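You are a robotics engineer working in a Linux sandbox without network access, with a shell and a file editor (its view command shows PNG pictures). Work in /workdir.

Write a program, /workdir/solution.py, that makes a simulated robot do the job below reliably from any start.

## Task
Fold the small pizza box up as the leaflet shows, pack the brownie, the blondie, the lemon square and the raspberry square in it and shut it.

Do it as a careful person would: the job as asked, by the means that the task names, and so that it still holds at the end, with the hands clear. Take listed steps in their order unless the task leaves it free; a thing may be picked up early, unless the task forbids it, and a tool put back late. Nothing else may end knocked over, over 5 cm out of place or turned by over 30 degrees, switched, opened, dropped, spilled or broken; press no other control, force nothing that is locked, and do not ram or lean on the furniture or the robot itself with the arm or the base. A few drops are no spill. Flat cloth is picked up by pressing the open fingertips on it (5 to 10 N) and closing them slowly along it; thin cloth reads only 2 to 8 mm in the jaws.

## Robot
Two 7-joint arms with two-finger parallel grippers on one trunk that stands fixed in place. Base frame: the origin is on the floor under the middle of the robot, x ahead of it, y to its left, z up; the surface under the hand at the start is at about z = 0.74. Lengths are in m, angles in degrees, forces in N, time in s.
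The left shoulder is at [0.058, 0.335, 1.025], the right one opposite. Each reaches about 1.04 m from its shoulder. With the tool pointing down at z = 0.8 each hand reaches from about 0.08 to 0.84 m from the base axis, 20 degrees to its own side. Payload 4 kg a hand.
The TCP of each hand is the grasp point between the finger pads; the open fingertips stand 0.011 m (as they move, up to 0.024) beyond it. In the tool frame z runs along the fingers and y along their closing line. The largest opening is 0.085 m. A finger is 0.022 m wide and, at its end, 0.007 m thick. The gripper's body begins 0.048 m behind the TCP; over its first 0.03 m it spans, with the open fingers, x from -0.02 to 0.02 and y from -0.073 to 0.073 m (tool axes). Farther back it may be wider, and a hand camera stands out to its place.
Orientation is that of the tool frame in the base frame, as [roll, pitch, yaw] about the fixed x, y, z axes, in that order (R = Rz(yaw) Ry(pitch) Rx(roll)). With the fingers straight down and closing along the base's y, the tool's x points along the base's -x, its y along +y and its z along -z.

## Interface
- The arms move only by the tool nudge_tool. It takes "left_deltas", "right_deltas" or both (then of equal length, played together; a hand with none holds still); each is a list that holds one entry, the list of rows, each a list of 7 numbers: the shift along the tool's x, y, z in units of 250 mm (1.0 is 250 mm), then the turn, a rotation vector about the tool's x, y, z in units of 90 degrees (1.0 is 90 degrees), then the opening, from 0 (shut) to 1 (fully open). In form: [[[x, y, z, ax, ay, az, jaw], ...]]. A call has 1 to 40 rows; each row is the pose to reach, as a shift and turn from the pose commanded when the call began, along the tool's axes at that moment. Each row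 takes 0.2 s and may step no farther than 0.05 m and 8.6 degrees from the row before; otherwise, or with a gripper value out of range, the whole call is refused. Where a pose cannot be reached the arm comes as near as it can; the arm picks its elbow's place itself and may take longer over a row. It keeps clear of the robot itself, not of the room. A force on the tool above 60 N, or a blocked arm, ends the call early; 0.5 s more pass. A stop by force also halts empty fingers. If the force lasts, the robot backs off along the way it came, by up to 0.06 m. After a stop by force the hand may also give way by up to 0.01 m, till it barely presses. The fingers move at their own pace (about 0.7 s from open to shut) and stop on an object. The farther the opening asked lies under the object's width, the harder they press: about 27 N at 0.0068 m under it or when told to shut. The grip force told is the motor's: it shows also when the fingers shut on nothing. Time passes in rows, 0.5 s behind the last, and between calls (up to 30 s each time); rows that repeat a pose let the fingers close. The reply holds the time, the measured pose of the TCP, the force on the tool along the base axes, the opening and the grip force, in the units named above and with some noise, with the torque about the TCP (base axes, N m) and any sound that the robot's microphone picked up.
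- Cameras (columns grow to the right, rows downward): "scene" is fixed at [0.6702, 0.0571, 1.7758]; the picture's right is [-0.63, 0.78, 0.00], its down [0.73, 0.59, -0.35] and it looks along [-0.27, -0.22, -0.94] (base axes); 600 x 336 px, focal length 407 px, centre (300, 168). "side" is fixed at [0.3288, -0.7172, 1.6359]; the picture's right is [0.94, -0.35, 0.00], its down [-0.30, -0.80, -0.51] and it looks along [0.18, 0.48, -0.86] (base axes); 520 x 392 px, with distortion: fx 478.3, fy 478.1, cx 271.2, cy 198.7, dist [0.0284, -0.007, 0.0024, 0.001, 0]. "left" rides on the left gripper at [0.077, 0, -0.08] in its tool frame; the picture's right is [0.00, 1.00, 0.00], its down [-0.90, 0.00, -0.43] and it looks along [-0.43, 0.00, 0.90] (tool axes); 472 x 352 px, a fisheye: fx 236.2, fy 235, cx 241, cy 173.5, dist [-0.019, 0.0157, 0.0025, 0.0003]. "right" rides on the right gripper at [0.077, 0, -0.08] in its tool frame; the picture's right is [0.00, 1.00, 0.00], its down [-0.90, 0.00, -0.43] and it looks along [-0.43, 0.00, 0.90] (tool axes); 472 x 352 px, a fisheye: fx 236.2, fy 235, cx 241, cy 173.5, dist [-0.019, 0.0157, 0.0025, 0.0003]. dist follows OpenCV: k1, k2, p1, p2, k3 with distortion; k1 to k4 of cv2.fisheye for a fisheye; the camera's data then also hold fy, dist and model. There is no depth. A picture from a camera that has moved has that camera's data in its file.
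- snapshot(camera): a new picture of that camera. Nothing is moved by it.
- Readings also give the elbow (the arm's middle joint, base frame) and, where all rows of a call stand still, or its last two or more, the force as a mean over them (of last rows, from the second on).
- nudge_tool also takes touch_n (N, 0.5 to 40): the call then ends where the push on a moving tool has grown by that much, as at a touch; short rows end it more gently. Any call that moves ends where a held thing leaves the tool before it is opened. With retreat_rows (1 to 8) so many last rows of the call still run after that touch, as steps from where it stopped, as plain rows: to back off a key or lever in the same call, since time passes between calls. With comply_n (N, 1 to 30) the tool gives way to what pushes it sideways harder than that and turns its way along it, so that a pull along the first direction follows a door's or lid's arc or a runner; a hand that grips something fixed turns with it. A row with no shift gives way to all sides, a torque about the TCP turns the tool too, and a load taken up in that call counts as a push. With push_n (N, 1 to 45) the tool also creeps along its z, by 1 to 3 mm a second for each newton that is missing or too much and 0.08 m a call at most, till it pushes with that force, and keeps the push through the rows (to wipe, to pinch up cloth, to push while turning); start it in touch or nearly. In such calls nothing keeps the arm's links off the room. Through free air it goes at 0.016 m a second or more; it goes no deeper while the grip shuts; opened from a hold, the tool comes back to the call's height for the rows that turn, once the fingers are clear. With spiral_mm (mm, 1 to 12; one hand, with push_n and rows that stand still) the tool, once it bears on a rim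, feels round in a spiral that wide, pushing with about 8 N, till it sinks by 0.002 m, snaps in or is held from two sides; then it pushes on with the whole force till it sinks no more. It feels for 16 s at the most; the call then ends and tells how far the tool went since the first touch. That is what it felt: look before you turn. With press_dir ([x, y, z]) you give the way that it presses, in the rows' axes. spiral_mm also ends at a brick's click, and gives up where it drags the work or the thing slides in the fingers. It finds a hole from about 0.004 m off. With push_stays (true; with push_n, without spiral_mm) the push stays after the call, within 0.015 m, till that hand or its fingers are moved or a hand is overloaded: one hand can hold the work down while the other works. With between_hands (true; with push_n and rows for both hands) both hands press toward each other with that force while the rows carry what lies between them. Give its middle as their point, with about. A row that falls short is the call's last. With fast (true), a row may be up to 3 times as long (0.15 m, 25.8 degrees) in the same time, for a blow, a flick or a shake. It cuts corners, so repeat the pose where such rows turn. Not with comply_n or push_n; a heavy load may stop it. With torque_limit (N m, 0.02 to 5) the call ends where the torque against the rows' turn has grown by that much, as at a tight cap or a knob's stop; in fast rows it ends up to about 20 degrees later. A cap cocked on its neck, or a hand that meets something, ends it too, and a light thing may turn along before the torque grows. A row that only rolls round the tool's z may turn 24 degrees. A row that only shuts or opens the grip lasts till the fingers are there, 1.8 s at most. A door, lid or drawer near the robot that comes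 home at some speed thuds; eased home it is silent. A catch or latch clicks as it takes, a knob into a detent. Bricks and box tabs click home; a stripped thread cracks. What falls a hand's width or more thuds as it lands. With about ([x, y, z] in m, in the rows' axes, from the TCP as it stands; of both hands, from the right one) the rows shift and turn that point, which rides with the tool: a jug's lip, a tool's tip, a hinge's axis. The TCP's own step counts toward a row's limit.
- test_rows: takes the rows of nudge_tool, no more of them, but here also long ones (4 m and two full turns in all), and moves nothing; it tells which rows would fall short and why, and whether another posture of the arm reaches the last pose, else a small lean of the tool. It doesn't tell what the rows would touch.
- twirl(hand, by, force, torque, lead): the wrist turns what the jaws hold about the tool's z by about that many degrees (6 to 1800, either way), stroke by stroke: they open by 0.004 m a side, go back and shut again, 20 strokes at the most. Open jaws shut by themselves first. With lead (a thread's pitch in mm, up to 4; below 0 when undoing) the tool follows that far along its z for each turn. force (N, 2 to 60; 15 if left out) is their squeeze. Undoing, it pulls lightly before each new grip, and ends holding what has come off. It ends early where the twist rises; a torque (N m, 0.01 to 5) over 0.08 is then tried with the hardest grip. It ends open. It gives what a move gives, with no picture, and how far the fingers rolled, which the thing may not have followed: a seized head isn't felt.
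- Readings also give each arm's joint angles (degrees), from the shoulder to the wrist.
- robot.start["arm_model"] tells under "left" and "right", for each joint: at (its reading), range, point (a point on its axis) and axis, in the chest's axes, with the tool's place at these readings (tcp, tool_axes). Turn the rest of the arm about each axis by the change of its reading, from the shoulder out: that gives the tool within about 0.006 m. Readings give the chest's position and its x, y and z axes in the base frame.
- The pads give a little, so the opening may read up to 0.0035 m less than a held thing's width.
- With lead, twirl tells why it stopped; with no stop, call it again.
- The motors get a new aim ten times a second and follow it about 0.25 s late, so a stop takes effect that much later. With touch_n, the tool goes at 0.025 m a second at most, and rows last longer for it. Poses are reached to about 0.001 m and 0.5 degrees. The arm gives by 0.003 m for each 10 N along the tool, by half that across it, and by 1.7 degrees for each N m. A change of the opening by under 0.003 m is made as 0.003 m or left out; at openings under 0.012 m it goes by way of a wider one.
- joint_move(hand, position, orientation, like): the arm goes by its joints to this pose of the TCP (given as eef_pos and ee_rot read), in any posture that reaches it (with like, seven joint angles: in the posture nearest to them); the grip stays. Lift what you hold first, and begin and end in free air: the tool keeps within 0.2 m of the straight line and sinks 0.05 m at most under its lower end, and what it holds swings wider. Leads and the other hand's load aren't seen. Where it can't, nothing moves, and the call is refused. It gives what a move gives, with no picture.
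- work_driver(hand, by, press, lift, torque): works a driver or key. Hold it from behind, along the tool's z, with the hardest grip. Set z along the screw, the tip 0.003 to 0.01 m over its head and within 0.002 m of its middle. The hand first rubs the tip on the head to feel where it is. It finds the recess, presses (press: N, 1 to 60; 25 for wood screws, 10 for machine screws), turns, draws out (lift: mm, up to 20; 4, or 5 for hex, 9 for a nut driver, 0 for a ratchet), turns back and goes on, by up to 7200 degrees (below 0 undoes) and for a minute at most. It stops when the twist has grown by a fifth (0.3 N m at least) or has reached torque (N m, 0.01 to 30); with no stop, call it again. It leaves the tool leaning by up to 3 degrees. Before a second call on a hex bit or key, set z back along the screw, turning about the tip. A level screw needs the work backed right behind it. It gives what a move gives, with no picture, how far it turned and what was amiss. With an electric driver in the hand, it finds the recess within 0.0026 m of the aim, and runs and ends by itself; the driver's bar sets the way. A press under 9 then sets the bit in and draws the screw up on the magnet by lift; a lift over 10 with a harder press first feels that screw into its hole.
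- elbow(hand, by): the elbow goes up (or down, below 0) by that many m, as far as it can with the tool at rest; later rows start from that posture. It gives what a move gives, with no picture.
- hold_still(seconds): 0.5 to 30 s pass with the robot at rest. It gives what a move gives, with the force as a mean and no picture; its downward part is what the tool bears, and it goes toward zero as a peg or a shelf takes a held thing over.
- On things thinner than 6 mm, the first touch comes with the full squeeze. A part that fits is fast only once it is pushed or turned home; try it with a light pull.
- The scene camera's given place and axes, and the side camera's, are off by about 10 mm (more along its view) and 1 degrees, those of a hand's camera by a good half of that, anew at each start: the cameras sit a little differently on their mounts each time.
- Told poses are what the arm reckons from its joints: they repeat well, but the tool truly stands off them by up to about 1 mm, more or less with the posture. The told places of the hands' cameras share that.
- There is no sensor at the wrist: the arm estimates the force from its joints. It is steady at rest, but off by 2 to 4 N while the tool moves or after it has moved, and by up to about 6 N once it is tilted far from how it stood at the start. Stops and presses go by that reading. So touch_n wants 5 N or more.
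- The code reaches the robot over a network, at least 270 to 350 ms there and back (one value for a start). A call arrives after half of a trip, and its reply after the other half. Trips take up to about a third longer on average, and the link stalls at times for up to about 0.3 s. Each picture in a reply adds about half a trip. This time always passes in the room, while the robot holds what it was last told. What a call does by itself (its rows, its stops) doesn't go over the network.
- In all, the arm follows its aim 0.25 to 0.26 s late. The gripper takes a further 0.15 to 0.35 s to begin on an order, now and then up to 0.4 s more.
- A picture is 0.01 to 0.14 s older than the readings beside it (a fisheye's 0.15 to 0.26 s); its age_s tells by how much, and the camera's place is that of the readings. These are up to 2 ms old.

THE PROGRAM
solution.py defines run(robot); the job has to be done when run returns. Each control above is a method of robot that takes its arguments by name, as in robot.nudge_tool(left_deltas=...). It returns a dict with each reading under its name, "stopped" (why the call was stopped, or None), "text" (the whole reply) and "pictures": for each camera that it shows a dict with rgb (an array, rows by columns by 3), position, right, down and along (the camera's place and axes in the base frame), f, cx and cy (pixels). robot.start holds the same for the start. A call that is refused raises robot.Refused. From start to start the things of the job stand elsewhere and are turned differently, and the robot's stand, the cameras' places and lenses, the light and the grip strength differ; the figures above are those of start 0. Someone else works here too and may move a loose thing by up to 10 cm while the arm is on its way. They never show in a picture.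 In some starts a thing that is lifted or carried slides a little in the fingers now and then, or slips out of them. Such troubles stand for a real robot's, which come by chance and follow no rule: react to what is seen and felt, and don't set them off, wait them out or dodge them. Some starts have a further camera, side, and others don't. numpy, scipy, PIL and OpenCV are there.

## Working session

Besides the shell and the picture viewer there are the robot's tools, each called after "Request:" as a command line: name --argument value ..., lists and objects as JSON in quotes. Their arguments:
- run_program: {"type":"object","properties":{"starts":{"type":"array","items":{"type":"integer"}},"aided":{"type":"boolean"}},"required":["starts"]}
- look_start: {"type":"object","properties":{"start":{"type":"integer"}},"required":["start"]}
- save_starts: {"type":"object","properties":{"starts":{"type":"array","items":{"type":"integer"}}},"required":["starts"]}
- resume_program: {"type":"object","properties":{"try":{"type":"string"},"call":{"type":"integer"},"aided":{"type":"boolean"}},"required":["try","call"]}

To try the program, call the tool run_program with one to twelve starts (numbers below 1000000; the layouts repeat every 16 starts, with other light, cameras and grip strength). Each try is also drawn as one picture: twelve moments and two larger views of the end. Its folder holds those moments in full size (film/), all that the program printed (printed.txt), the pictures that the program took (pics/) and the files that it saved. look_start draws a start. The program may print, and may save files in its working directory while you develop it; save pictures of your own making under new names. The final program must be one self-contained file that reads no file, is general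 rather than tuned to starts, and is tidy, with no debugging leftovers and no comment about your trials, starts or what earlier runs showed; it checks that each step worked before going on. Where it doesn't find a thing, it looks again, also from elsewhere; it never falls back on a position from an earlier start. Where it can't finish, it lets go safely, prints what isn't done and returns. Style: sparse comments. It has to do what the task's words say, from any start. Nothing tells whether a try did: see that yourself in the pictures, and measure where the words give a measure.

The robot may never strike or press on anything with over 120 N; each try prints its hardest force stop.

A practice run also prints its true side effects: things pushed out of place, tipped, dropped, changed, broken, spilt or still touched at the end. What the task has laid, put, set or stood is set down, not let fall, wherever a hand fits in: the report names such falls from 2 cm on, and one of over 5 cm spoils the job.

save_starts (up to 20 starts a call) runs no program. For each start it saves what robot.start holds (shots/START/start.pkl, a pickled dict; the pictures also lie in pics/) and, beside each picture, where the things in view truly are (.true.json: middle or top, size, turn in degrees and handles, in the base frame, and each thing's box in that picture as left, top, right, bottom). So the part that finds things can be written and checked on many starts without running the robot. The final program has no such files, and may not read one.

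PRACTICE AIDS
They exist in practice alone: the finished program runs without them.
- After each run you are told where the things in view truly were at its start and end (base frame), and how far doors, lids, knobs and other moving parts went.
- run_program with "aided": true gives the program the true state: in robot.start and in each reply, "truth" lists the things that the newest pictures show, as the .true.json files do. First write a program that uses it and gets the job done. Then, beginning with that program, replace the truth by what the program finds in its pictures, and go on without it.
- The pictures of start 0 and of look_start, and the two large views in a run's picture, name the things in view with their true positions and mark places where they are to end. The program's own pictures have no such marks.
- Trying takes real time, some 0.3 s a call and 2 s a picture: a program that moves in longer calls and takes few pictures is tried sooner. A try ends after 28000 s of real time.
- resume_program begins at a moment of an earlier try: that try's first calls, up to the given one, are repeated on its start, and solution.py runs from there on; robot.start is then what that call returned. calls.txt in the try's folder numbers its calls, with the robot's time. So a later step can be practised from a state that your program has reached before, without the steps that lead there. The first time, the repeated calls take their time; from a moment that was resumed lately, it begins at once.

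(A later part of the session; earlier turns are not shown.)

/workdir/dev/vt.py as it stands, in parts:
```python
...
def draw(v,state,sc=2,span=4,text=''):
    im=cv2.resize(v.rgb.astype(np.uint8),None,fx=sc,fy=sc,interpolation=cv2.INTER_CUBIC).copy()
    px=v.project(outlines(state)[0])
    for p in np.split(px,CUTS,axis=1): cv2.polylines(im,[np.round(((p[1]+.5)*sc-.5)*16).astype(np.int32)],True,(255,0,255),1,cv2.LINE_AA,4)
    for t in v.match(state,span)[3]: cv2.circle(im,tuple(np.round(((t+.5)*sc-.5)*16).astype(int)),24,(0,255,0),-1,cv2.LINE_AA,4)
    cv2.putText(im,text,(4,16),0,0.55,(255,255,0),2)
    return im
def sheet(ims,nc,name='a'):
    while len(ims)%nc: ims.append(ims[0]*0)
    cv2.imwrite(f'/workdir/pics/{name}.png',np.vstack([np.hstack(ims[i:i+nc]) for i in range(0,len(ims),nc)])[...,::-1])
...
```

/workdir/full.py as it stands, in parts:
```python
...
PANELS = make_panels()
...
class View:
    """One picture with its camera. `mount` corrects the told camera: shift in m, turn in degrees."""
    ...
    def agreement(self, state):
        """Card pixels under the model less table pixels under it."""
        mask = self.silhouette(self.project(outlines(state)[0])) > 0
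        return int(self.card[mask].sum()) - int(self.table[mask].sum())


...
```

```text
truly, parts that move: small pizza box left side turns from 90 (shut) to 0 (open) degrees: 0 at the start, 0 to 157.8 on the way, 91.2 at the end; small pizza box left back ear turns from 90 (shut) to 0 (open) degrees: 0 at the start, -68.3 to 149.8 on the way, 89.5 at the end; small pizza box back wall turns from 90 (shut) to 0 (open) degrees: -0 at the start, -0.4 to 90.5 on the way, 87.7 at the end; small pizza box left front ear turns from 90 (shut) to 0 (open) degrees: -0 at the start, -68.4 to 151 on the way, 89.6 at the end; small pizza box front wall turns from 90 (shut) to 0 (open) degrees: -0 at the start, -0 to 90.7 on the way, 89.5 at the end; small pizza box wall top turns from 90 (shut) to 0 (open) degrees: -0 at the start, -0 to 92.4 on the way, 90.7 at the end; small pizza box right side turns from 90 (shut) to 0 (open) degrees: 0 at the start, 0 to 159.2 on the way, 91.4 at the end; small pizza box inner wall turns from 90 (shut) to 0 (open) degrees: 0 at the start, 0 to 138.8 on the way, 88.5 at the end
The box is folded, packed and shut.

start 101: the program ran to its end; ended at 1015 s after 399 calls; force stops 0; side effects: none; picture: runs/063_start101/film.png
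truly, at the start (base frame, m): small pizza box middle [0.379, -0.205, 0.741], turned 161.0 degrees; brownie middle [0.579, 0.106, 0.762], turned 108.0 degrees; small pizza box inside top [0.378, -0.206, 0.743], turned 161.0 degrees; blondie middle [0.556, 0.188, 0.762], turned 101.0 degrees; lemon square middle [0.482, 0.079, 0.762], turned 103.0 degrees; raspberry square middle [0.46, 0.162, 0.762], turned 110.0 degrees; small pizza box left back ear middle [0.446, -0.352, 0.741], turned to 0.0 degrees (shut 90.0, open 0.0); small pizza box left side middle [0.485, -0.242, 0.741], turned to 0.0 degrees (shut 90.0, open 0.0); pizza box leaflet middle [0.713, -0.238, 0.873], turned -89.0 degrees; cooling board middle [0.519, 0.134, 0.745], turned 105.0 degrees; small pizza box left lid wing middle [0.398, -0.458, 0.741], turned to 0.0 degrees (shut 90.0, open 0.0); small pizza box back wall middle [0.34, -0.316, 0.741], turned to -0.0 degrees (shut 90.0, open 0.0); small pizza box left front ear middle [0.523, -0.131, 0.741], turned to -0.0 degrees (shut 90.0, open 0.0); small pizza box lid middle [0.303, -0.421, 0.741], turned to 0.0 degrees (shut 90.0, open 0.0); small pizza box front wall middle [0.417, -0.094, 0.741], turned to -0.0 degrees (shut 90.0, open 0.0); small pizza box right back ear middle [0.234, -0.278, 0.741], turned to 0.0 degrees (shut 90.0, open 0.0)
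truly, at the end (base frame, m): small pizza box middle [0.431, -0.195, 0.741], turned 176.0 degrees; brownie middle [0.396, -0.229, 0.755], turned 86.0 degrees; small pizza box inside top [0.431, -0.197, 0.743], turned 176.0 degrees; blondie middle [0.465, -0.233, 0.755], turned 86.0 degrees; lemon square middle [0.4, -0.163, 0.755], turned 86.0 degrees; raspberry square middle [0.468, -0.169, 0.755], turned 85.0 degrees; small pizza box wall top middle [0.437, -0.107, 0.793], turned to 90.0 degrees (shut 90.0, open 0.0); small pizza box back wall middle [0.425, -0.288, 0.767], turned to 87.7 degrees (shut 90.0, open 0.0); small pizza box left back ear middle [0.482, -0.288, 0.766], turned to 89.5 degrees (shut 90.0, open 0.0); small pizza box right back ear middle [0.368, -0.28, 0.766], turned to 89.5 degrees (shut 90.0, open 0.0); small pizza box front wall middle [0.437, -0.104, 0.767], turned to 89.5 degrees (shut 90.0, open 0.0); small pizza box lid middle [0.43, -0.202, 0.789], turned to 94.3 degrees (shut 90.0, open 0.0); small pizza box inner wall middle [0.437, -0.111, 0.767], turned to 89.2 degrees (shut 90.0, open 0.0); small pizza box lid flap middle [0.437, -0.115, 0.765], turned to 85.5 degrees (shut 90.0, open 0.0); small pizza box left front ear middle [0.494, -0.111, 0.766], turned to 89.6 degrees (shut 90.0, open 0.0); small pizza box right front ear middle [0.381, -0.103, 0.766], turned to 89.6 degrees (shut 90.0, open 0.0)
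truly, parts that move: small pizza box left back ear turns from 90 (shut) to 0 (open) degrees: 0 at the start, -72.2 to 149.6 on the way, 89.5 at the end; small pizza box left side turns from 90 (shut) to 0 (open) degrees: 0 at the start, 0 to 158.9 on the way, 91.4 at the end; small pizza box left lid wing turns from 90 (shut) to 0 (open) degrees: 0 at the start, 0 to 169.6 on the way, 101.2 at the end; small pizza box back wall turns from 90 (shut) to 0 (open) degrees: -0 at the start, -0.2 to 90.5 on the way, 87.7 at the end; small pizza box left front ear turns from 90 (shut) to 0 (open) degrees: -0 at the start, -72.2 to 147.7 on the way, 89.6 at the end; small pizza box lid turns from 90 (shut) to 0 (open) degrees: 0 at the start, -2.2 to 94.3 on the way, 94.3 at the end; small pizza box front wall turns from 90 (shut) to 0 (open) degrees: -0 at the start, -0 to 90.7 on the way, 89.5 at the end; small pizza box right back ear turns from 90 (shut) to 0 (open) degrees: 0 at the start, -71 to 150.1 on the way, 89.5 at the end
cake 4: the cake slipped out of the fingers
The box is folded, packed and shut.

start 102: the program ran to its end; ended at 917 s after 357 calls; force stops 0; side effects: none; picture: runs/063_start102/film.png
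truly, at the start (base frame, m): small pizza box middle [0.524, -0.15, 0.741], turned 171.0 degrees; brownie middle [0.453, 0.239, 0.762], turned -107.0 degrees; small pizza box inside top [0.523, -0.152, 0.743], turned 171.0 degrees; blondie middle [0.423, 0.159, 0.762], turned -114.0 degrees; lemon square middle [0.547, 0.205, 0.762], turned -112.0 degrees; raspberry square middle [0.517, 0.124, 0.762], turned -105.0 degrees; cooling board middle [0.485, 0.182, 0.745], turned -110.0 degrees; small pizza box back wall middle [0.506, -0.266, 0.741], turned to -0.0 degrees (shut 90.0, open 0.0); small pizza box right side middle [0.413, -0.133, 0.741], turned to 0.0 degrees (shut 90.0, open 0.0); small pizza box right back ear middle [0.396, -0.249, 0.741], turned to 0.0 degrees (shut 90.0, open 0.0); small pizza box left side middle [0.635, -0.167, 0.741], turned to 0.0 degrees (shut 90.0, open 0.0); small pizza box left back ear middle [0.617, -0.282, 0.741], turned to 0.0 degrees (shut 90.0, open 0.0); small pizza box front wall middle [0.541, -0.034, 0.741], turned to -0.0 degrees (shut 90.0, open 0.0); small pizza box lid middle [0.49, -0.377, 0.741], turned to 0.0 degrees (shut 90.0, open 0.0); small pizza box right front ear middle [0.43, -0.017, 0.741], turned to -0.0 degrees (shut 90.0, open 0.0); small pizza box wall top middle [0.545, -0.005, 0.741], turned to -0.0 degrees (shut 90.0, open 0.0)
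truly, at the end (base frame, m): small pizza box middle [0.436, -0.157, 0.741], turned 176.0 degrees; brownie middle [0.399, -0.19, 0.755], turned -93.0 degrees; small pizza box inside top [0.436, -0.159, 0.743], turned 176.0 degrees; blondie middle [0.404, -0.124, 0.755], turned -94.0 degrees; lemon square middle [0.473, -0.128, 0.755], turned -94.0 degrees; raspberry square middle [0.468, -0.194, 0.755], turned -94.0 degrees; small pizza box wall top middle [0.441, -0.069, 0.793], turned to 89.2 degrees (shut 90.0, open 0.0); small pizza box back wall middle [0.43, -0.25, 0.767], turned to 87.7 degrees (shut 90.0, open 0.0); small pizza box left back ear middle [0.487, -0.249, 0.766], turned to 89.5 degrees (shut 90.0, open 0.0); small pizza box right back ear middle [0.373, -0.242, 0.766], turned to 89.5 degrees (shut 90.0, open 0.0); small pizza box front wall middle [0.441, -0.066, 0.767], turned to 89.5 degrees (shut 90.0, open 0.0); small pizza box inner wall middle [0.441, -0.073, 0.767], turned to 90.0 degrees (shut 90.0, open 0.0); small pizza box lid flap middle [0.441, -0.077, 0.765], turned to 85.3 degrees (shut 90.0, open 0.0); small pizza box left front ear middle [0.497, -0.073, 0.766], turned to 89.6 degrees (shut 90.0, open 0.0); small pizza box right front ear middle [0.384, -0.066, 0.766], turned to 89.6 degrees (shut 90.0, open 0.0); small pizza box lid middle [0.435, -0.164, 0.789], turned to 94.5 degrees (shut 90.0, open 0.0)
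truly, parts that move: small pizza box back wall turns from 90 (shut) to 0 (open) degrees: -0 at the start, -0.1 to 90.5 on the way, 87.7 at the end; small pizza box right side turns from 90 (shut) to 0 (open) degrees: 0 at the start, 0 to 158.9 on the way, 91.3 at the end; small pizza box right back ear turns from 90 (shut) to 0 (open) degrees: 0 at the start, -72.1 to 149.7 on the way, 89.5 at the end; small pizza box left side turns from 90 (shut) to 0 (open) degrees: 0 at the start, 0 to 158.9 on the way, 91.4 at the end; small pizza box left back ear turns from 90 (shut) to 0 (open) degrees: 0 at the start, -72.2 to 150.7 on the way, 89.5 at the end; small pizza box front wall turns from 90 (shut) to 0 (open) degrees: -0 at the start, -0 to 90.7 on the way, 89.5 at the end; small pizza box lid turns from 90 (shut) to 0 (open) degrees: 0 at the start, -2.4 to 94.5 on the way, 94.5 at the end; small pizza box right front ear turns from 90 (shut) to 0 (open) degrees: -0 at the start, -72.2 to 151.1 on the way, 89.6 at the end
The box is folded, packed and shut.

start 103: the program ran to its end; ended at 909 s after 356 calls; force stops 0; side effects: none; picture: runs/063_start103/film.png
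truly, at the start (base frame, m): small pizza box middle [0.441, -0.031, 0.741], turned 179.0 degrees; brownie middle [0.495, 0.243, 0.762], turned 73.0 degrees; small pizza box inside top [0.441, -0.033, 0.743], turned 179.0 degrees; blondie middle [0.524, 0.324, 0.762], turned 66.0 degrees; lemon square middle [0.4, 0.276, 0.762], turned 68.0 degrees; raspberry square middle [0.429, 0.357, 0.762], turned 75.0 degrees; small pizza box right front ear middle [0.33, 0.087, 0.741], turned to -0.0 degrees (shut 90.0, open 0.0); small pizza box right side middle [0.328, -0.03, 0.741], turned to 0.0 degrees (shut 90.0, open 0.0); small pizza box front wall middle [0.442, 0.086, 0.741], turned to -0.0 degrees (shut 90.0, open 0.0); small pizza box wall top middle [0.442, 0.115, 0.741], turned to -0.0 degrees (shut 90.0, open 0.0); small pizza box inner wall middle [0.442, 0.143, 0.741], turned to 0.0 degrees (shut 90.0, open 0.0); small pizza box right back ear middle [0.327, -0.147, 0.741], turned to 0.0 degrees (shut 90.0, open 0.0); small pizza box left front ear middle [0.554, 0.085, 0.741], turned to -0.0 degrees (shut 90.0, open 0.0); small pizza box left side middle [0.553, -0.032, 0.741], turned to 0.0 degrees (shut 90.0, open 0.0); small pizza box back wall middle [0.439, -0.149, 0.741], turned to -0.0 degrees (shut 90.0, open 0.0); small pizza box left back ear middle [0.551, -0.149, 0.741], turned to 0.0 degrees (shut 90.0, open 0.0)
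truly, at the end (base frame, m): small pizza box middle [0.452, -0.155, 0.741], turned 177.0 degrees; brownie middle [0.416, -0.187, 0.755], turned 87.0 degrees; small pizza box inside top [0.452, -0.157, 0.743], turned 177.0 degrees; blondie middle [0.422, -0.122, 0.755], turned 87.0 degrees; lemon square middle [0.49, -0.126, 0.755], turned 87.0 degrees; raspberry square middle [0.485, -0.19, 0.755], turned 86.0 degrees; small pizza box wall top middle [0.457, -0.067, 0.792], turned to 91.3 degrees (shut 90.0, open 0.0); small pizza box back wall middle [0.446, -0.248, 0.767], turned to 87.7 degrees (shut 90.0, open 0.0); small pizza box left back ear middle [0.504, -0.247, 0.766], turned to 89.5 degrees (shut 90.0, open 0.0); small pizza box right back ear middle [0.389, -0.24, 0.766], turned to 89.5 degrees (shut 90.0, open 0.0); small pizza box front wall middle [0.457, -0.064, 0.767], turned to 89.5 degrees (shut 90.0, open 0.0); small pizza box inner wall middle [0.457, -0.071, 0.767], turned to 87.9 degrees (shut 90.0, open 0.0); small pizza box lid middle [0.451, -0.162, 0.789], turned to 94.4 degrees (shut 90.0, open 0.0); small pizza box lid flap middle [0.456, -0.075, 0.765], turned to 85.3 degrees (shut 90.0, open 0.0); small pizza box left front ear middle [0.513, -0.071, 0.766], turned to 89.6 degrees (shut 90.0, open 0.0); small pizza box right front ear middle [0.4, -0.064, 0.766], turned to 89.6 degrees (shut 90.0, open 0.0)
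truly, parts that move: small pizza box right front ear turns from 90 (shut) to 0 (open) degrees: -0 at the start, -75.1 to 148.9 on the way, 89.6 at the end; small pizza box right side turns from 90 (shut) to 0 (open) degrees: 0 at the start, 0 to 159.8 on the way, 91.4 at the end; small pizza box front wall turns from 90 (shut) to 0 (open) degrees: -0 at the start, -0 to 90.7 on the way, 89.5 at the end; small pizza box wall top turns from 90 (shut) to 0 (open) degrees: -0 at the start, -0 to 93 on the way, 91.3 at the end; small pizza box inner wall turns from 90 (shut) to 0 (open) degrees: 0 at the start, 0 to 139.8 on the way, 87.9 at the end; small pizza box right back ear turns from 90 (shut) to 0 (open) degrees: 0 at the start, -75 to 150.9 on the way, 89.5 at the end; small pizza box left front ear turns from 90 (shut) to 0 (open) degrees: -0 at the start, -70.2 to 151 on the way, 89.6 at the end; small pizza box left side turns from 90 (shut) to 0 (open) degrees: 0 at the start, 0 to 158.3 on the way, 91.3 at the end
The box is folded, packed and shut.

start 104: the program ran to its end; ended at 914 s after 364 calls; force stops 0; side effects: none; picture: runs/063_start104/film.png
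truly, at the start (base frame, m): small pizza box middle [0.535, -0.174, 0.741], turned 141.0 degrees; brownie middle [0.445, 0.229, 0.762], turned -19.0 degrees; small pizza box inside top [0.534, -0.176, 0.743], turned 141.0 degrees; blondie middle [0.524, 0.196, 0.762], turned -26.0 degrees; lemon square middle [0.483, 0.321, 0.762], turned -24.0 degrees; raspberry square middle [0.562, 0.289, 0.762], turned -17.0 degrees; cooling board middle [0.504, 0.259, 0.745], turned -22.0 degrees; small pizza box right side middle [0.447, -0.104, 0.741], turned to 0.0 degrees (shut 90.0, open 0.0); small pizza box right back ear middle [0.374, -0.196, 0.741], turned to 0.0 degrees (shut 90.0, open 0.0); small pizza box back wall middle [0.462, -0.266, 0.741], turned to -0.0 degrees (shut 90.0, open 0.0); small pizza box right front ear middle [0.521, -0.013, 0.741], turned to -0.0 degrees (shut 90.0, open 0.0); small pizza box front wall middle [0.608, -0.083, 0.741], turned to -0.0 degrees (shut 90.0, open 0.0); small pizza box wall top middle [0.626, -0.06, 0.741], turned to -0.0 degrees (shut 90.0, open 0.0); small pizza box right lid wing middle [0.31, -0.293, 0.741], turned to 0.0 degrees (shut 90.0, open 0.0); small pizza box left side middle [0.622, -0.244, 0.741], turned to 0.0 degrees (shut 90.0, open 0.0); small pizza box lid middle [0.392, -0.354, 0.741], turned to 0.0 degrees (shut 90.0, open 0.0)
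truly, at the end (base frame, m): small pizza box middle [0.455, -0.149, 0.741], turned 175.0 degrees; brownie middle [0.416, -0.179, 0.755], turned -5.0 degrees; small pizza box inside top [0.455, -0.151, 0.743], turned 175.0 degrees; blondie middle [0.485, -0.188, 0.755], turned -95.0 degrees; lemon square middle [0.492, -0.121, 0.755], turned -5.0 degrees; raspberry square middle [0.422, -0.113, 0.755], turned -6.0 degrees; small pizza box wall top middle [0.463, -0.061, 0.793], turned to 89.9 degrees (shut 90.0, open 0.0); small pizza box back wall middle [0.446, -0.241, 0.767], turned to 87.7 degrees (shut 90.0, open 0.0); small pizza box right back ear middle [0.389, -0.232, 0.767], turned to 89.5 degrees (shut 90.0, open 0.0); small pizza box left back ear middle [0.504, -0.243, 0.766], turned to 89.5 degrees (shut 90.0, open 0.0); small pizza box front wall middle [0.464, -0.058, 0.767], turned to 89.5 degrees (shut 90.0, open 0.0); small pizza box lid middle [0.454, -0.156, 0.79], turned to 94.2 degrees (shut 90.0, open 0.0); small pizza box inner wall middle [0.463, -0.065, 0.767], turned to 89.3 degrees (shut 90.0, open 0.0); small pizza box lid flap middle [0.462, -0.069, 0.766], turned to 85.6 degrees (shut 90.0, open 0.0); small pizza box right front ear middle [0.407, -0.056, 0.767], turned to 89.6 degrees (shut 90.0, open 0.0); small pizza box left front ear middle [0.52, -0.066, 0.766], turned to 89.6 degrees (shut 90.0, open 0.0)
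truly, parts that move: small pizza box right side turns from 90 (shut) to 0 (open) degrees: 0 at the start, 0 to 159.2 on the way, 91 at the end; small pizza box right back ear turns from 90 (shut) to 0 (open) degrees: 0 at the start, -73 to 150.4 on the way, 89.5 at the end; small pizza box back wall turns from 90 (shut) to 0 (open) degrees: -0 at the start, -0.2 to 90.5 on the way, 87.7 at the end; small pizza box right front ear turns from 90 (shut) to 0 (open) degrees: -0 at the start, -73 to 151.3 on the way, 89.6 at the end; small pizza box front wall turns from 90 (shut) to 0 (open) degrees: -0 at the start, -0 to 90.6 on the way, 89.5 at the end; small pizza box wall top turns from 90 (shut) to 0 (open) degrees: -0 at the start, -0 to 91.6 on the way, 89.9 at the end; small pizza box right lid wing turns from 90 (shut) to 0 (open) degrees: 0 at the start, 0 to 171.3 on the way, 102.2 at the end; small pizza box left side turns from 90 (shut) to 0 (open) degrees: 0 at the start, 0 to 159.1 on the way, 91.5 at the end
The box is folded, packed and shut.

start 105: the program ran to its end; ended at 914 s after 356 calls; force stops 0; side effects: none; picture: runs/063_start105/film.png
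truly, at the start (base frame, m): small pizza box middle [0.439, -0.091, 0.741], turned 161.0 degrees; brownie middle [0.466, 0.275, 0.762], turned 62.0 degrees; small pizza box inside top [0.439, -0.092, 0.743], turned 161.0 degrees; blondie middle [0.511, 0.348, 0.762], turned 55.0 degrees; lemon square middle [0.381, 0.327, 0.762], turned 57.0 degrees; raspberry square middle [0.426, 0.4, 0.762], turned 64.0 degrees; small pizza box front wall middle [0.477, 0.02, 0.741], turned to -0.0 degrees (shut 90.0, open 0.0); small pizza box wall top middle [0.487, 0.048, 0.741], turned to -0.0 degrees (shut 90.0, open 0.0); small pizza box inner wall middle [0.496, 0.075, 0.741], turned to 0.0 degrees (shut 90.0, open 0.0); small pizza box left side middle [0.545, -0.127, 0.741], turned to 0.0 degrees (shut 90.0, open 0.0); small pizza box right side middle [0.333, -0.054, 0.741], turned to 0.0 degrees (shut 90.0, open 0.0); small pizza box left front ear middle [0.583, -0.016, 0.741], turned to -0.0 degrees (shut 90.0, open 0.0); small pizza box right front ear middle [0.371, 0.057, 0.741], turned to -0.0 degrees (shut 90.0, open 0.0); small pizza box back wall middle [0.401, -0.202, 0.741], turned to -0.0 degrees (shut 90.0, open 0.0); cooling board middle [0.446, 0.338, 0.745], turned 59.0 degrees; small pizza box left back ear middle [0.507, -0.237, 0.741], turned to 0.0 degrees (shut 90.0, open 0.0)
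truly, at the end (base frame, m): small pizza box middle [0.439, -0.165, 0.741], turned 173.0 degrees; brownie middle [0.472, -0.201, 0.755], turned 84.0 degrees; small pizza box inside top [0.438, -0.166, 0.743], turned 173.0 degrees; blondie middle [0.41, -0.129, 0.755], turned 84.0 degrees; lemon square middle [0.478, -0.135, 0.755], turned 83.0 degrees; raspberry square middle [0.401, -0.193, 0.755], turned 83.0 degrees; small pizza box wall top middle [0.449, -0.077, 0.793], turned to 90.4 degrees (shut 90.0, open 0.0); small pizza box back wall middle [0.428, -0.257, 0.767], turned to 87.7 degrees (shut 90.0, open 0.0); small pizza box right back ear middle [0.372, -0.246, 0.766], turned to 89.5 degrees (shut 90.0, open 0.0); small pizza box left back ear middle [0.486, -0.259, 0.766], turned to 89.5 degrees (shut 90.0, open 0.0); small pizza box front wall middle [0.449, -0.073, 0.767], turned to 89.5 degrees (shut 90.0, open 0.0); small pizza box lid middle [0.438, -0.172, 0.789], turned to 94.5 degrees (shut 90.0, open 0.0); small pizza box inner wall middle [0.448, -0.081, 0.767], turned to 88.8 degrees (shut 90.0, open 0.0); small pizza box lid flap middle [0.448, -0.085, 0.765], turned to 85.3 degrees (shut 90.0, open 0.0); small pizza box right front ear middle [0.393, -0.07, 0.766], turned to 89.6 degrees (shut 90.0, open 0.0); small pizza box left front ear middle [0.505, -0.083, 0.766], turned to 89.6 degrees (shut 90.0, open 0.0)
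truly, parts that move: small pizza box front wall turns from 90 (shut) to 0 (open) degrees: -0 at the start, -0 to 90.6 on the way, 89.5 at the end; small pizza box wall top turns from 90 (shut) to 0 (open) degrees: -0 at the start, -0 to 92.2 on the way, 90.4 at the end; small pizza box inner wall turns from 90 (shut) to 0 (open) degrees: 0 at the start, 0 to 139 on the way, 88.8 at the end; small pizza box left side turns from 90 (shut) to 0 (open) degrees: 0 at the start, 0 to 158.4 on the way, 91.3 at the end; small pizza box right side turns from 90 (shut) to 0 (open) degrees: 0 at the start, 0 to 159.9 on the way, 91.3 at the end; small pizza box left front ear turns from 90 (shut) to 0 (open) degrees: -0 at the start, -70.4 to 148.3 on the way, 89.6 at the end; small pizza box right front ear turns from 90 (shut) to 0 (open) degrees: -0 at the start, -75.2 to 149.5 on the way, 89.6 at the end; small pizza box back wall turns from 90 (shut) to 0 (open) degrees: -0 at the start, -0.2 to 90.5 on the way, 87.7 at the end
The box is folded, packed and shut.

start 106: the program ran to its end; ended at 968 s after 380 calls; force stops 0; side effects: none; picture: runs/063_start106/film.png
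truly, at the start (base frame, m): small pizza box middle [0.549, -0.142, 0.741], turned -167.0 degrees; brownie middle [0.616, 0.126, 0.762], turned 15.0 degrees; small pizza box inside top [0.549, -0.144, 0.743], turned -167.0 degrees; blondie middle [0.7, 0.144, 0.762], turned 8.0 degrees; lemon square middle [0.594, 0.224, 0.762], turned 10.0 degrees; raspberry square middle [0.678, 0.242, 0.762], turned 17.0 degrees; small pizza box right side middle [0.44, -0.167, 0.741], turned to 0.0 degrees (shut 90.0, open 0.0); small pizza box back wall middle [0.575, -0.256, 0.741], turned to -0.0 degrees (shut 90.0, open 0.0); small pizza box right back ear middle [0.466, -0.281, 0.741], turned to 0.0 degrees (shut 90.0, open 0.0); small pizza box front wall middle [0.523, -0.028, 0.741], turned to -0.0 degrees (shut 90.0, open 0.0); small pizza box left side middle [0.658, -0.117, 0.741], turned to 0.0 degrees (shut 90.0, open 0.0); small pizza box right front ear middle [0.414, -0.053, 0.741], turned to -0.0 degrees (shut 90.0, open 0.0); small pizza box left back ear middle [0.684, -0.231, 0.741], turned to 0.0 degrees (shut 90.0, open 0.0); small pizza box wall top middle [0.516, 0.0, 0.741], turned to -0.0 degrees (shut 90.0, open 0.0); small pizza box lid middle [0.601, -0.365, 0.741], turned to 0.0 degrees (shut 90.0, open 0.0); small pizza box right lid wing middle [0.502, -0.392, 0.741], turned to 0.0 degrees (shut 90.0, open 0.0)
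truly, at the end (base frame, m): small pizza box middle [0.492, -0.109, 0.741], turned 179.0 degrees; brownie middle [0.459, -0.079, 0.755], turned -1.0 degrees; small pizza box inside top [0.492, -0.111, 0.743], turned 179.0 degrees; blondie middle [0.527, -0.078, 0.755], turned -91.0 degrees; lemon square middle [0.525, -0.144, 0.755], turned -1.0 degrees; raspberry square middle [0.457, -0.143, 0.755], turned -1.0 degrees; pizza box leaflet middle [0.855, -0.359, 0.873], turned -90.0 degrees; small pizza box left side middle [0.577, -0.111, 0.767], turned to 91.2 degrees (shut 90.0, open 0.0); small pizza box left lid wing middle [0.569, -0.115, 0.77], turned to 102.0 degrees (shut 90.0, open 0.0); cooling board middle [0.647, 0.184, 0.745], turned 12.0 degrees; small pizza box left back ear middle [0.547, -0.199, 0.766], turned to 89.5 degrees (shut 90.0, open 0.0); small pizza box lid middle [0.491, -0.116, 0.789], turned to 94.5 degrees (shut 90.0, open 0.0); small pizza box back wall middle [0.49, -0.202, 0.767], turned to 87.7 degrees (shut 90.0, open 0.0); small pizza box left front ear middle [0.55, -0.022, 0.766], turned to 89.6 degrees (shut 90.0, open 0.0); small pizza box wall top middle [0.493, -0.021, 0.792], turned to 91.1 degrees (shut 90.0, open 0.0); small pizza box lid flap middle [0.493, -0.029, 0.765], turned to 85.3 degrees (shut 90.0, open 0.0)
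truly, parts that move: small pizza box right side turns from 90 (shut) to 0 (open) degrees: 0 at the start, 0 to 159.2 on the way, 91.5 at the end; small pizza box back wall turns from 90 (shut) to 0 (open) degrees: -0 at the start, -0.2 to 90.5 on the way, 87.7 at the end; small pizza box right back ear turns from 90 (shut) to 0 (open) degrees: 0 at the start, -73 to 150.5 on the way, 89.5 at the end; small pizza box front wall turns from 90 (shut) to 0 (open) degrees: -0 at the start, -0 to 90.6 on the way, 89.5 at the end; small pizza box left side turns from 90 (shut) to 0 (open) degrees: 0 at the start, 0 to 158.5 on the way, 91.2 at the end; small pizza box right front ear turns from 90 (shut) to 0 (open) degrees: -0 at the start, -73 to 149.7 on the way, 89.6 at the end; small pizza box left back ear turns from 90 (shut) to 0 (open) degrees: 0 at the start, -70.7 to 148.9 on the way, 89.5 at the end; small pizza box wall top turns from 90 (shut) to 0 (open) degrees: -0 at the start, -0 to 92.9 on the way, 91.1 at the end
shut the lid: the lid is not shut
shut the lid: the box is not where it was
shut the lid: the box is not where it was
shut the lid: the box is not where it was
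Not done: shut the lid

start 108: the program ran to its end; ended at 879 s after 352 calls; force stops 0; side effects: none; picture: runs/063_start108/film.png
truly, at the start (base frame, m): small pizza box middle [0.375, -0.078, 0.741], turned 179.0 degrees; brownie middle [0.616, 0.274, 0.762], turned 176.0 degrees; small pizza box inside top [0.375, -0.08, 0.743], turned 179.0 degrees; blondie middle [0.531, 0.284, 0.762], turned 169.0 degrees; lemon square middle [0.605, 0.175, 0.762], turned 171.0 degrees; raspberry square middle [0.519, 0.185, 0.762], turned 178.0 degrees; small pizza box left side middle [0.487, -0.08, 0.741], turned to 0.0 degrees (shut 90.0, open 0.0); small pizza box left back ear middle [0.485, -0.197, 0.741], turned to 0.0 degrees (shut 90.0, open 0.0); pizza box leaflet middle [0.761, -0.148, 0.873], turned -94.0 degrees; small pizza box left front ear middle [0.488, 0.038, 0.741], turned to -0.0 degrees (shut 90.0, open 0.0); small pizza box back wall middle [0.373, -0.196, 0.741], turned to -0.0 degrees (shut 90.0, open 0.0); small pizza box front wall middle [0.376, 0.039, 0.741], turned to -0.0 degrees (shut 90.0, open 0.0); small pizza box wall top middle [0.377, 0.068, 0.741], turned to -0.0 degrees (shut 90.0, open 0.0); small pizza box left lid wing middle [0.474, -0.312, 0.741], turned to 0.0 degrees (shut 90.0, open 0.0); small pizza box inner wall middle [0.377, 0.096, 0.741], turned to 0.0 degrees (shut 90.0, open 0.0); small pizza box lid middle [0.372, -0.308, 0.741], turned to 0.0 degrees (shut 90.0, open 0.0)
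truly, at the end (base frame, m): small pizza box middle [0.449, -0.175, 0.741], turned 179.0 degrees; brownie middle [0.416, -0.143, 0.755], turned 179.0 degrees; small pizza box inside top [0.449, -0.177, 0.743], turned 179.0 degrees; blondie middle [0.486, -0.143, 0.755], turned 89.0 degrees; lemon square middle [0.485, -0.21, 0.755], turned 88.0 degrees; raspberry square middle [0.416, -0.208, 0.755], turned 180.0 degrees; small pizza box wall top middle [0.45, -0.086, 0.792], turned to 90.6 degrees (shut 90.0, open 0.0); small pizza box back wall middle [0.447, -0.267, 0.767], turned to 87.7 degrees (shut 90.0, open 0.0); small pizza box right back ear middle [0.39, -0.262, 0.766], turned to 89.5 degrees (shut 90.0, open 0.0); small pizza box left back ear middle [0.505, -0.264, 0.766], turned to 89.5 degrees (shut 90.0, open 0.0); small pizza box front wall middle [0.45, -0.083, 0.767], turned to 89.5 degrees (shut 90.0, open 0.0); small pizza box lid middle [0.449, -0.182, 0.789], turned to 94.4 degrees (shut 90.0, open 0.0); small pizza box inner wall middle [0.45, -0.09, 0.767], turned to 88.6 degrees (shut 90.0, open 0.0); small pizza box lid flap middle [0.45, -0.095, 0.765], turned to 85.3 degrees (shut 90.0, open 0.0); small pizza box right front ear middle [0.394, -0.086, 0.766], turned to 89.6 degrees (shut 90.0, open 0.0); small pizza box left front ear middle [0.507, -0.087, 0.766], turned to 89.6 degrees (shut 90.0, open 0.0)
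truly, parts that move: small pizza box left side turns from 90 (shut) to 0 (open) degrees: 0 at the start, 0 to 159.1 on the way, 91.4 at the end; small pizza box left back ear turns from 90 (shut) to 0 (open) degrees: 0 at the start, -72.8 to 150.2 on the way, 89.5 at the end; small pizza box left front ear turns from 90 (shut) to 0 (open) degrees: -0 at the start, -72.8 to 147.8 on the way, 89.6 at the end; small pizza box back wall turns from 90 (shut) to 0 (open) degrees: -0 at the start, -0.2 to 90.5 on the way, 87.7 at the end; small pizza box front wall turns from 90 (shut) to 0 (open) degrees: -0 at the start, -0 to 90.7 on the way, 89.5 at the end; small pizza box wall top turns from 90 (shut) to 0 (open) degrees: -0 at the start, -0 to 92.4 on the way, 90.6 at the end; small pizza box left lid wing turns from 90 (shut) to 0 (open) degrees: 0 at the start, 0 to 172 on the way, 102.7 at the end; small pizza box inner wall turns from 90 (shut) to 0 (open) degrees: 0 at the start, 0 to 140 on the way, 88.6 at the end
The box is folded, packed and shut.

start 109: the program ran to its end; ended at 903 s after 367 calls; force stops 0; side effects: none; picture: runs/063_start109/film.png
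truly, at the start (base frame, m): small pizza box middle [0.499, -0.22, 0.741], turned -147.0 degrees; brownie middle [0.573, 0.239, 0.762], turned 101.0 degrees; small pizza box inside top [0.499, -0.221, 0.743], turned -147.0 degrees; blondie middle [0.562, 0.324, 0.762], turned 94.0 degrees; lemon square middle [0.474, 0.226, 0.762], turned 96.0 degrees; raspberry square middle [0.463, 0.311, 0.762], turned 103.0 degrees; small pizza box front wall middle [0.435, -0.121, 0.741], turned to -0.0 degrees (shut 90.0, open 0.0); small pizza box wall top middle [0.419, -0.097, 0.741], turned to -0.0 degrees (shut 90.0, open 0.0); small pizza box inner wall middle [0.403, -0.073, 0.741], turned to 0.0 degrees (shut 90.0, open 0.0); cooling board middle [0.518, 0.275, 0.745], turned 98.0 degrees; small pizza box left front ear middle [0.528, -0.06, 0.741], turned to -0.0 degrees (shut 90.0, open 0.0); small pizza box right front ear middle [0.341, -0.182, 0.741], turned to -0.0 degrees (shut 90.0, open 0.0); small pizza box left side middle [0.593, -0.159, 0.741], turned to 0.0 degrees (shut 90.0, open 0.0); small pizza box right side middle [0.404, -0.281, 0.741], turned to 0.0 degrees (shut 90.0, open 0.0); boiled egg middle [0.406, 0.598, 0.771], turned -90.0 degrees; small pizza box back wall middle [0.562, -0.318, 0.741], turned to -0.0 degrees (shut 90.0, open 0.0)
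truly, at the end (base frame, m): small pizza box middle [0.501, -0.116, 0.741], turned -177.0 degrees; brownie middle [0.536, -0.083, 0.755], turned 93.0 degrees; small pizza box inside top [0.501, -0.118, 0.743], turned -177.0 degrees; blondie middle [0.468, -0.15, 0.755], turned 93.0 degrees; lemon square middle [0.538, -0.149, 0.755], turned 93.0 degrees; raspberry square middle [0.466, -0.086, 0.755], turned 93.0 degrees; small pizza box wall top middle [0.497, -0.028, 0.792], turned to 90.7 degrees (shut 90.0, open 0.0); small pizza box back wall middle [0.505, -0.209, 0.767], turned to 87.7 degrees (shut 90.0, open 0.0); small pizza box left back ear middle [0.562, -0.202, 0.767], turned to 89.5 degrees (shut 90.0, open 0.0); small pizza box right back ear middle [0.447, -0.207, 0.766], turned to 89.5 degrees (shut 90.0, open 0.0); small pizza box front wall middle [0.496, -0.025, 0.767], turned to 89.5 degrees (shut 90.0, open 0.0); small pizza box inner wall middle [0.497, -0.032, 0.767], turned to 88.5 degrees (shut 90.0, open 0.0); small pizza box lid middle [0.501, -0.123, 0.789], turned to 94.5 degrees (shut 90.0, open 0.0); small pizza box lid flap middle [0.497, -0.036, 0.765], turned to 85.3 degrees (shut 90.0, open 0.0); small pizza box right front ear middle [0.44, -0.031, 0.766], turned to 89.6 degrees (shut 90.0, open 0.0); small pizza box left front ear middle [0.554, -0.025, 0.767], turned to 89.6 degrees (shut 90.0, open 0.0)
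truly, parts that move: small pizza box front wall turns from 90 (shut) to 0 (open) degrees: -0 at the start, -0 to 90.7 on the way, 89.5 at the end; small pizza box wall top turns from 90 (shut) to 0 (open) degrees: -0 at the start, -0 to 92.5 on the way, 90.7 at the end; small pizza box inner wall turns from 90 (shut) to 0 (open) degrees: 0 at the start, 0 to 137.9 on the way, 88.5 at the end; small pizza box left front ear turns from 90 (shut) to 0 (open) degrees: -0 at the start, -60.1 to 151.2 on the way, 89.6 at the end; small pizza box right front ear turns from 90 (shut) to 0 (open) degrees: -0 at the start, -74.8 to 149.5 on the way, 89.6 at the end; small pizza box left side turns from 90 (shut) to 0 (open) degrees: 0 at the start, 0 to 155.5 on the way, 90.7 at the end; small pizza box right side turns from 90 (shut) to 0 (open) degrees: 0 at the start, 0 to 159.7 on the way, 91 at the end; small pizza box back wall turns from 90 (shut) to 0 (open) degrees: -0 at the start, -0.4 to 90.5 on the way, 87.7 at the end
The box is folded, packed and shut.

start 110: the program ran to its end; ended at 939 s after 370 calls; force stops 0; side effects: none; picture: runs/063_start110/film.png
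truly, at the start (base frame, m): small pizza box middle [0.483, -0.115, 0.741], turned 135.0 degrees; brownie middle [0.442, 0.277, 0.762], turned -127.0 degrees; small pizza box inside top [0.481, -0.117, 0.743], turned 135.0 degrees; blondie middle [0.387, 0.211, 0.762], turned -134.0 degrees; lemon square middle [0.519, 0.213, 0.762], turned -132.0 degrees; raspberry square middle [0.464, 0.147, 0.762], turned -125.0 degrees; small pizza box right side middle [0.403, -0.036, 0.741], turned to 0.0 degrees (shut 90.0, open 0.0); cooling board middle [0.453, 0.212, 0.745], turned -130.0 degrees; small pizza box front wall middle [0.566, -0.032, 0.741], turned to -0.0 degrees (shut 90.0, open 0.0); small pizza box right front ear middle [0.486, 0.047, 0.741], turned to -0.0 degrees (shut 90.0, open 0.0); small pizza box back wall middle [0.4, -0.198, 0.741], turned to -0.0 degrees (shut 90.0, open 0.0); small pizza box right back ear middle [0.321, -0.119, 0.741], turned to 0.0 degrees (shut 90.0, open 0.0); small pizza box wall top middle [0.586, -0.012, 0.741], turned to -0.0 degrees (shut 90.0, open 0.0); small pizza box left side middle [0.562, -0.195, 0.741], turned to -0.0 degrees (shut 90.0, open 0.0); small pizza box inner wall middle [0.606, 0.008, 0.741], turned to 0.0 degrees (shut 90.0, open 0.0); small pizza box left front ear middle [0.645, -0.111, 0.741], turned to -0.0 degrees (shut 90.0, open 0.0)
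truly, at the end (base frame, m): small pizza box middle [0.44, -0.172, 0.741], turned 176.0 degrees; brownie middle [0.402, -0.202, 0.755], turned -94.0 degrees; small pizza box inside top [0.44, -0.174, 0.743], turned 176.0 degrees; blondie middle [0.409, -0.137, 0.755], turned -93.0 degrees; lemon square middle [0.478, -0.14, 0.755], turned -94.0 degrees; raspberry square middle [0.474, -0.205, 0.755], turned -94.0 degrees; small pizza box wall top middle [0.446, -0.084, 0.793], turned to 89.2 degrees (shut 90.0, open 0.0); small pizza box back wall middle [0.434, -0.264, 0.767], turned to 87.7 degrees (shut 90.0, open 0.0); small pizza box right back ear middle [0.377, -0.257, 0.766], turned to 89.5 degrees (shut 90.0, open 0.0); small pizza box left back ear middle [0.492, -0.264, 0.766], turned to 89.5 degrees (shut 90.0, open 0.0); small pizza box front wall middle [0.446, -0.08, 0.767], turned to 89.5 degrees (shut 90.0, open 0.0); small pizza box lid middle [0.44, -0.179, 0.789], turned to 94.5 degrees (shut 90.0, open 0.0); small pizza box inner wall middle [0.445, -0.087, 0.767], turned to 90.0 degrees (shut 90.0, open 0.0); small pizza box lid flap middle [0.445, -0.092, 0.765], turned to 85.3 degrees (shut 90.0, open 0.0); small pizza box right front ear middle [0.389, -0.08, 0.766], turned to 89.6 degrees (shut 90.0, open 0.0); small pizza box left front ear middle [0.502, -0.087, 0.766], turned to 89.6 degrees (shut 90.0, open 0.0)
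truly, parts that move: small pizza box right side turns from 90 (shut) to 0 (open) degrees: 0 at the start, 0 to 158.9 on the way, 91.4 at the end; small pizza box front wall turns from 90 (shut) to 0 (open) degrees: -0 at the start, -0 to 90.7 on the way, 89.5 at the end; small pizza box right front ear turns from 90 (shut) to 0 (open) degrees: -0 at the start, -72.1 to 150.2 on the way, 89.6 at the end; small pizza box back wall turns from 90 (shut) to 0 (open) degrees: -0 at the start, -0.1 to 90.5 on the way, 87.7 at the end; small pizza box right back ear turns from 90 (shut) to 0 (open) degrees: 0 at the start, -72 to 150.6 on the way, 89.5 at the end; small pizza box wall top turns from 90 (shut) to 0 (open) degrees: -0 at the start, -0 to 91.1 on the way, 89.2 at the end; small pizza box left side turns from 90 (shut) to 0 (open) degrees: -0 at the start, -0 to 158.6 on the way, 91.3 at the end; small pizza box inner wall turns from 90 (shut) to 0 (open) degrees: 0 at the start, 0 to 139.3 on the way, 90 at the end
The box is folded, packed and shut.
```

```bash
cd /workdir; ls runs/063_start106 runs/063_start106/pics | tail -32; tail -45 runs/063_start106/calls.txt | cut -c1-150; cat runs/063_start106/pics/$(ls runs/063_start106/pics | grep json | tail -1)
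```

```text
368_left.json
368_left.png
369_right.json
369_right.png
389_left.json
389_left.png
390_right.json
390_right.png
395_right.json
395_right.png
397_right.json
397_right.png
401_left.json
401_left.png
402_right.json
402_right.png
407_right.json
407_right.png
409_right.json
409_right.png
412_left.json
412_left.png
413_right.json
413_right.png
418_right.json
418_right.png
420_right.json
420_right.png
424_left.json
424_left.png
425_right.json
425_right.png
336 848.6 s nudge_tool
337 852.4 s nudge_tool
338 863.4 s hold_still
339 865.4 s nudge_tool
340 868.4 s nudge_tool
341 873.9 s nudge_tool
342 875.7 s nudge_tool
343 886.6 s hold_still
344 887.0 s snapshot
345 887.5 s snapshot
346 889.5 s nudge_tool
347 891.7 s nudge_tool
348 894.3 s nudge_tool
349 898.2 s nudge_tool
350 898.5 s snapshot
351 901.8 s nudge_tool
352 902.1 s snapshot
353 905.0 s nudge_tool
354 910.3 s nudge_tool
355 910.6 s snapshot
356 911.2 s snapshot
357 913.0 s nudge_tool
358 915.4 s nudge_tool
359 920.6 s nudge_tool
360 924.4 s nudge_tool
361 924.8 s snapshot
362 928.0 s nudge_tool
363 928.4 s snapshot
364 931.3 s nudge_tool
365 936.6 s nudge_tool
366 937.0 s snapshot
367 937.5 s snapshot
368 939.4 s nudge_tool
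369 941.6 s nudge_tool
370 946.8 s nudge_tool
371 950.6 s nudge_tool
372 951.0 s snapshot
373 954.2 s nudge_tool
374 954.5 s snapshot
375 957.3 s nudge_tool
376 962.7 s nudge_tool
377 963.1 s snapshot
378 963.6 s snapshot
379 965.5 s nudge_tool
380 967.7 s nudge_tool
{"position": [0.8157, -0.2121, 0.8743], "right": [0.187, -0.8482, -0.4956], "down": [-0.834, -0.4037, 0.3761], "along": [-0.5191, 0.343, -0.783], "f": 236.2, "cx": 241.0, "cy": 173.5, "fy": 235.0, "dist": [-0.019, 0.0157, 0.0025, 0.0003], "model": "fisheye", "age_s": 0.176}
```

View /workdir/runs/063_start106/film.png

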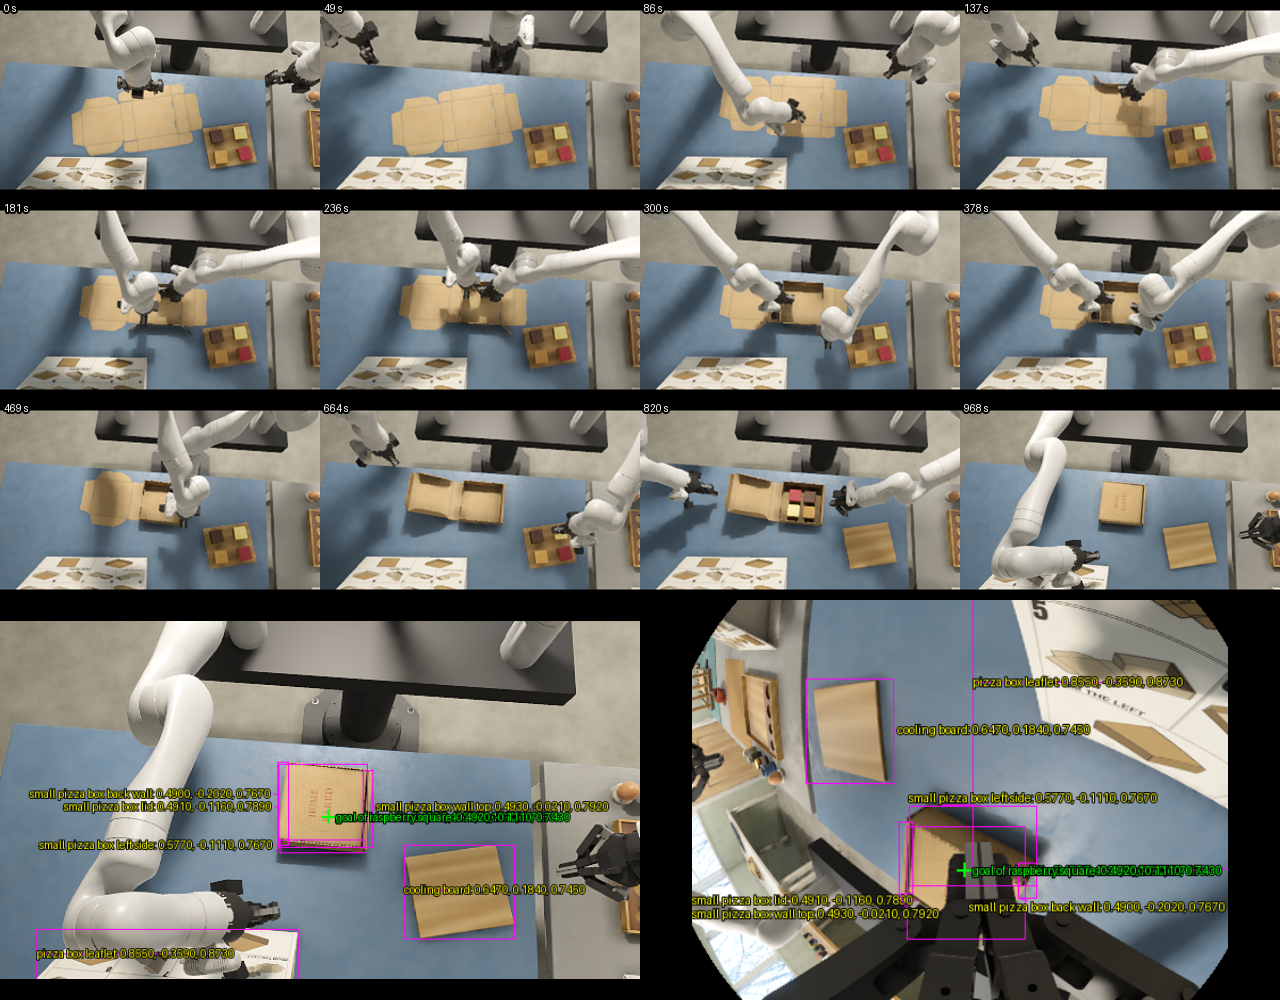

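```bash
cd /workdir; cat > dev/lidt.py <<'EOF'
exec(open('/workdir/dev/vt.py').read())
import os,re
from PIL import Image
def load(path):
    p=json.load(open(path[:-4]+'.json')); p['rgb']=np.array(Image.open(path).convert('RGB')); return p
SHUT={**dict.fromkeys(PANELS,90),'base':0,'far wing':101,'near wing':101}
EOF
cat > /tmp/t.py <<'EOF'
exec(open('/workdir/dev/lidt.py').read())
fs=sorted(glob.glob('/workdir/runs/063_start106/pics/*.png'))[-14:-8]
st={**SHUT,'x':.492,'y':-.109,'yaw':-1}
ims=[]
for f in fs:
    v=View(load(f),'c',np.zeros(6)); ims.append(draw(v,st,1.3,6,os.path.basename(f)))
    print(f,[(a,v.agreement({**st,'lid':a})) for a in (0,20,40,50,60,70,76,80,84,90,94)])
sheet(ims,3)
EOF
python3 /tmp/t.py
```

```text
/workdir/runs/063_start106/pics/389_left.png [(0, 3752), (20, 3752), (40, 3720), (50, 3624), (60, 3570), (70, 3731), (76, 3757), (80, 3757), (84, 3757), (90, 3757), (94, 3757)]
/workdir/runs/063_start106/pics/390_right.png [(0, 5221), (20, 5989), (40, 6470), (50, 6599), (60, 6681), (70, 6772), (76, 6837), (80, 6788), (84, 6802), (90, 6738), (94, 6738)]
/workdir/runs/063_start106/pics/395_right.png [(0, 5837), (20, 9083), (40, 9850), (50, 10269), (60, 10898), (70, 11489), (76, 11619), (80, 11698), (84, 11807), (90, 11833), (94, 11833)]
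/workdir/runs/063_start106/pics/397_right.png [(0, 4460), (20, 4588), (40, 4920), (50, 5100), (60, 5363), (70, 5786), (76, 6141), (80, 6455), (84, 6792), (90, 6802), (94, 6802)]
/workdir/runs/063_start106/pics/401_left.png [(0, 281), (20, 281), (40, 281), (50, 281), (60, 281), (70, 281), (76, 281), (80, 281), (84, 281), (90, 281), (94, 281)]
/workdir/runs/063_start106/pics/402_right.png [(0, 3429), (20, 3370), (40, 3086), (50, 3528), (60, 3690), (70, 3710), (76, 3446), (80, 3357), (84, 3365), (90, 3429), (94, 3429)]
```

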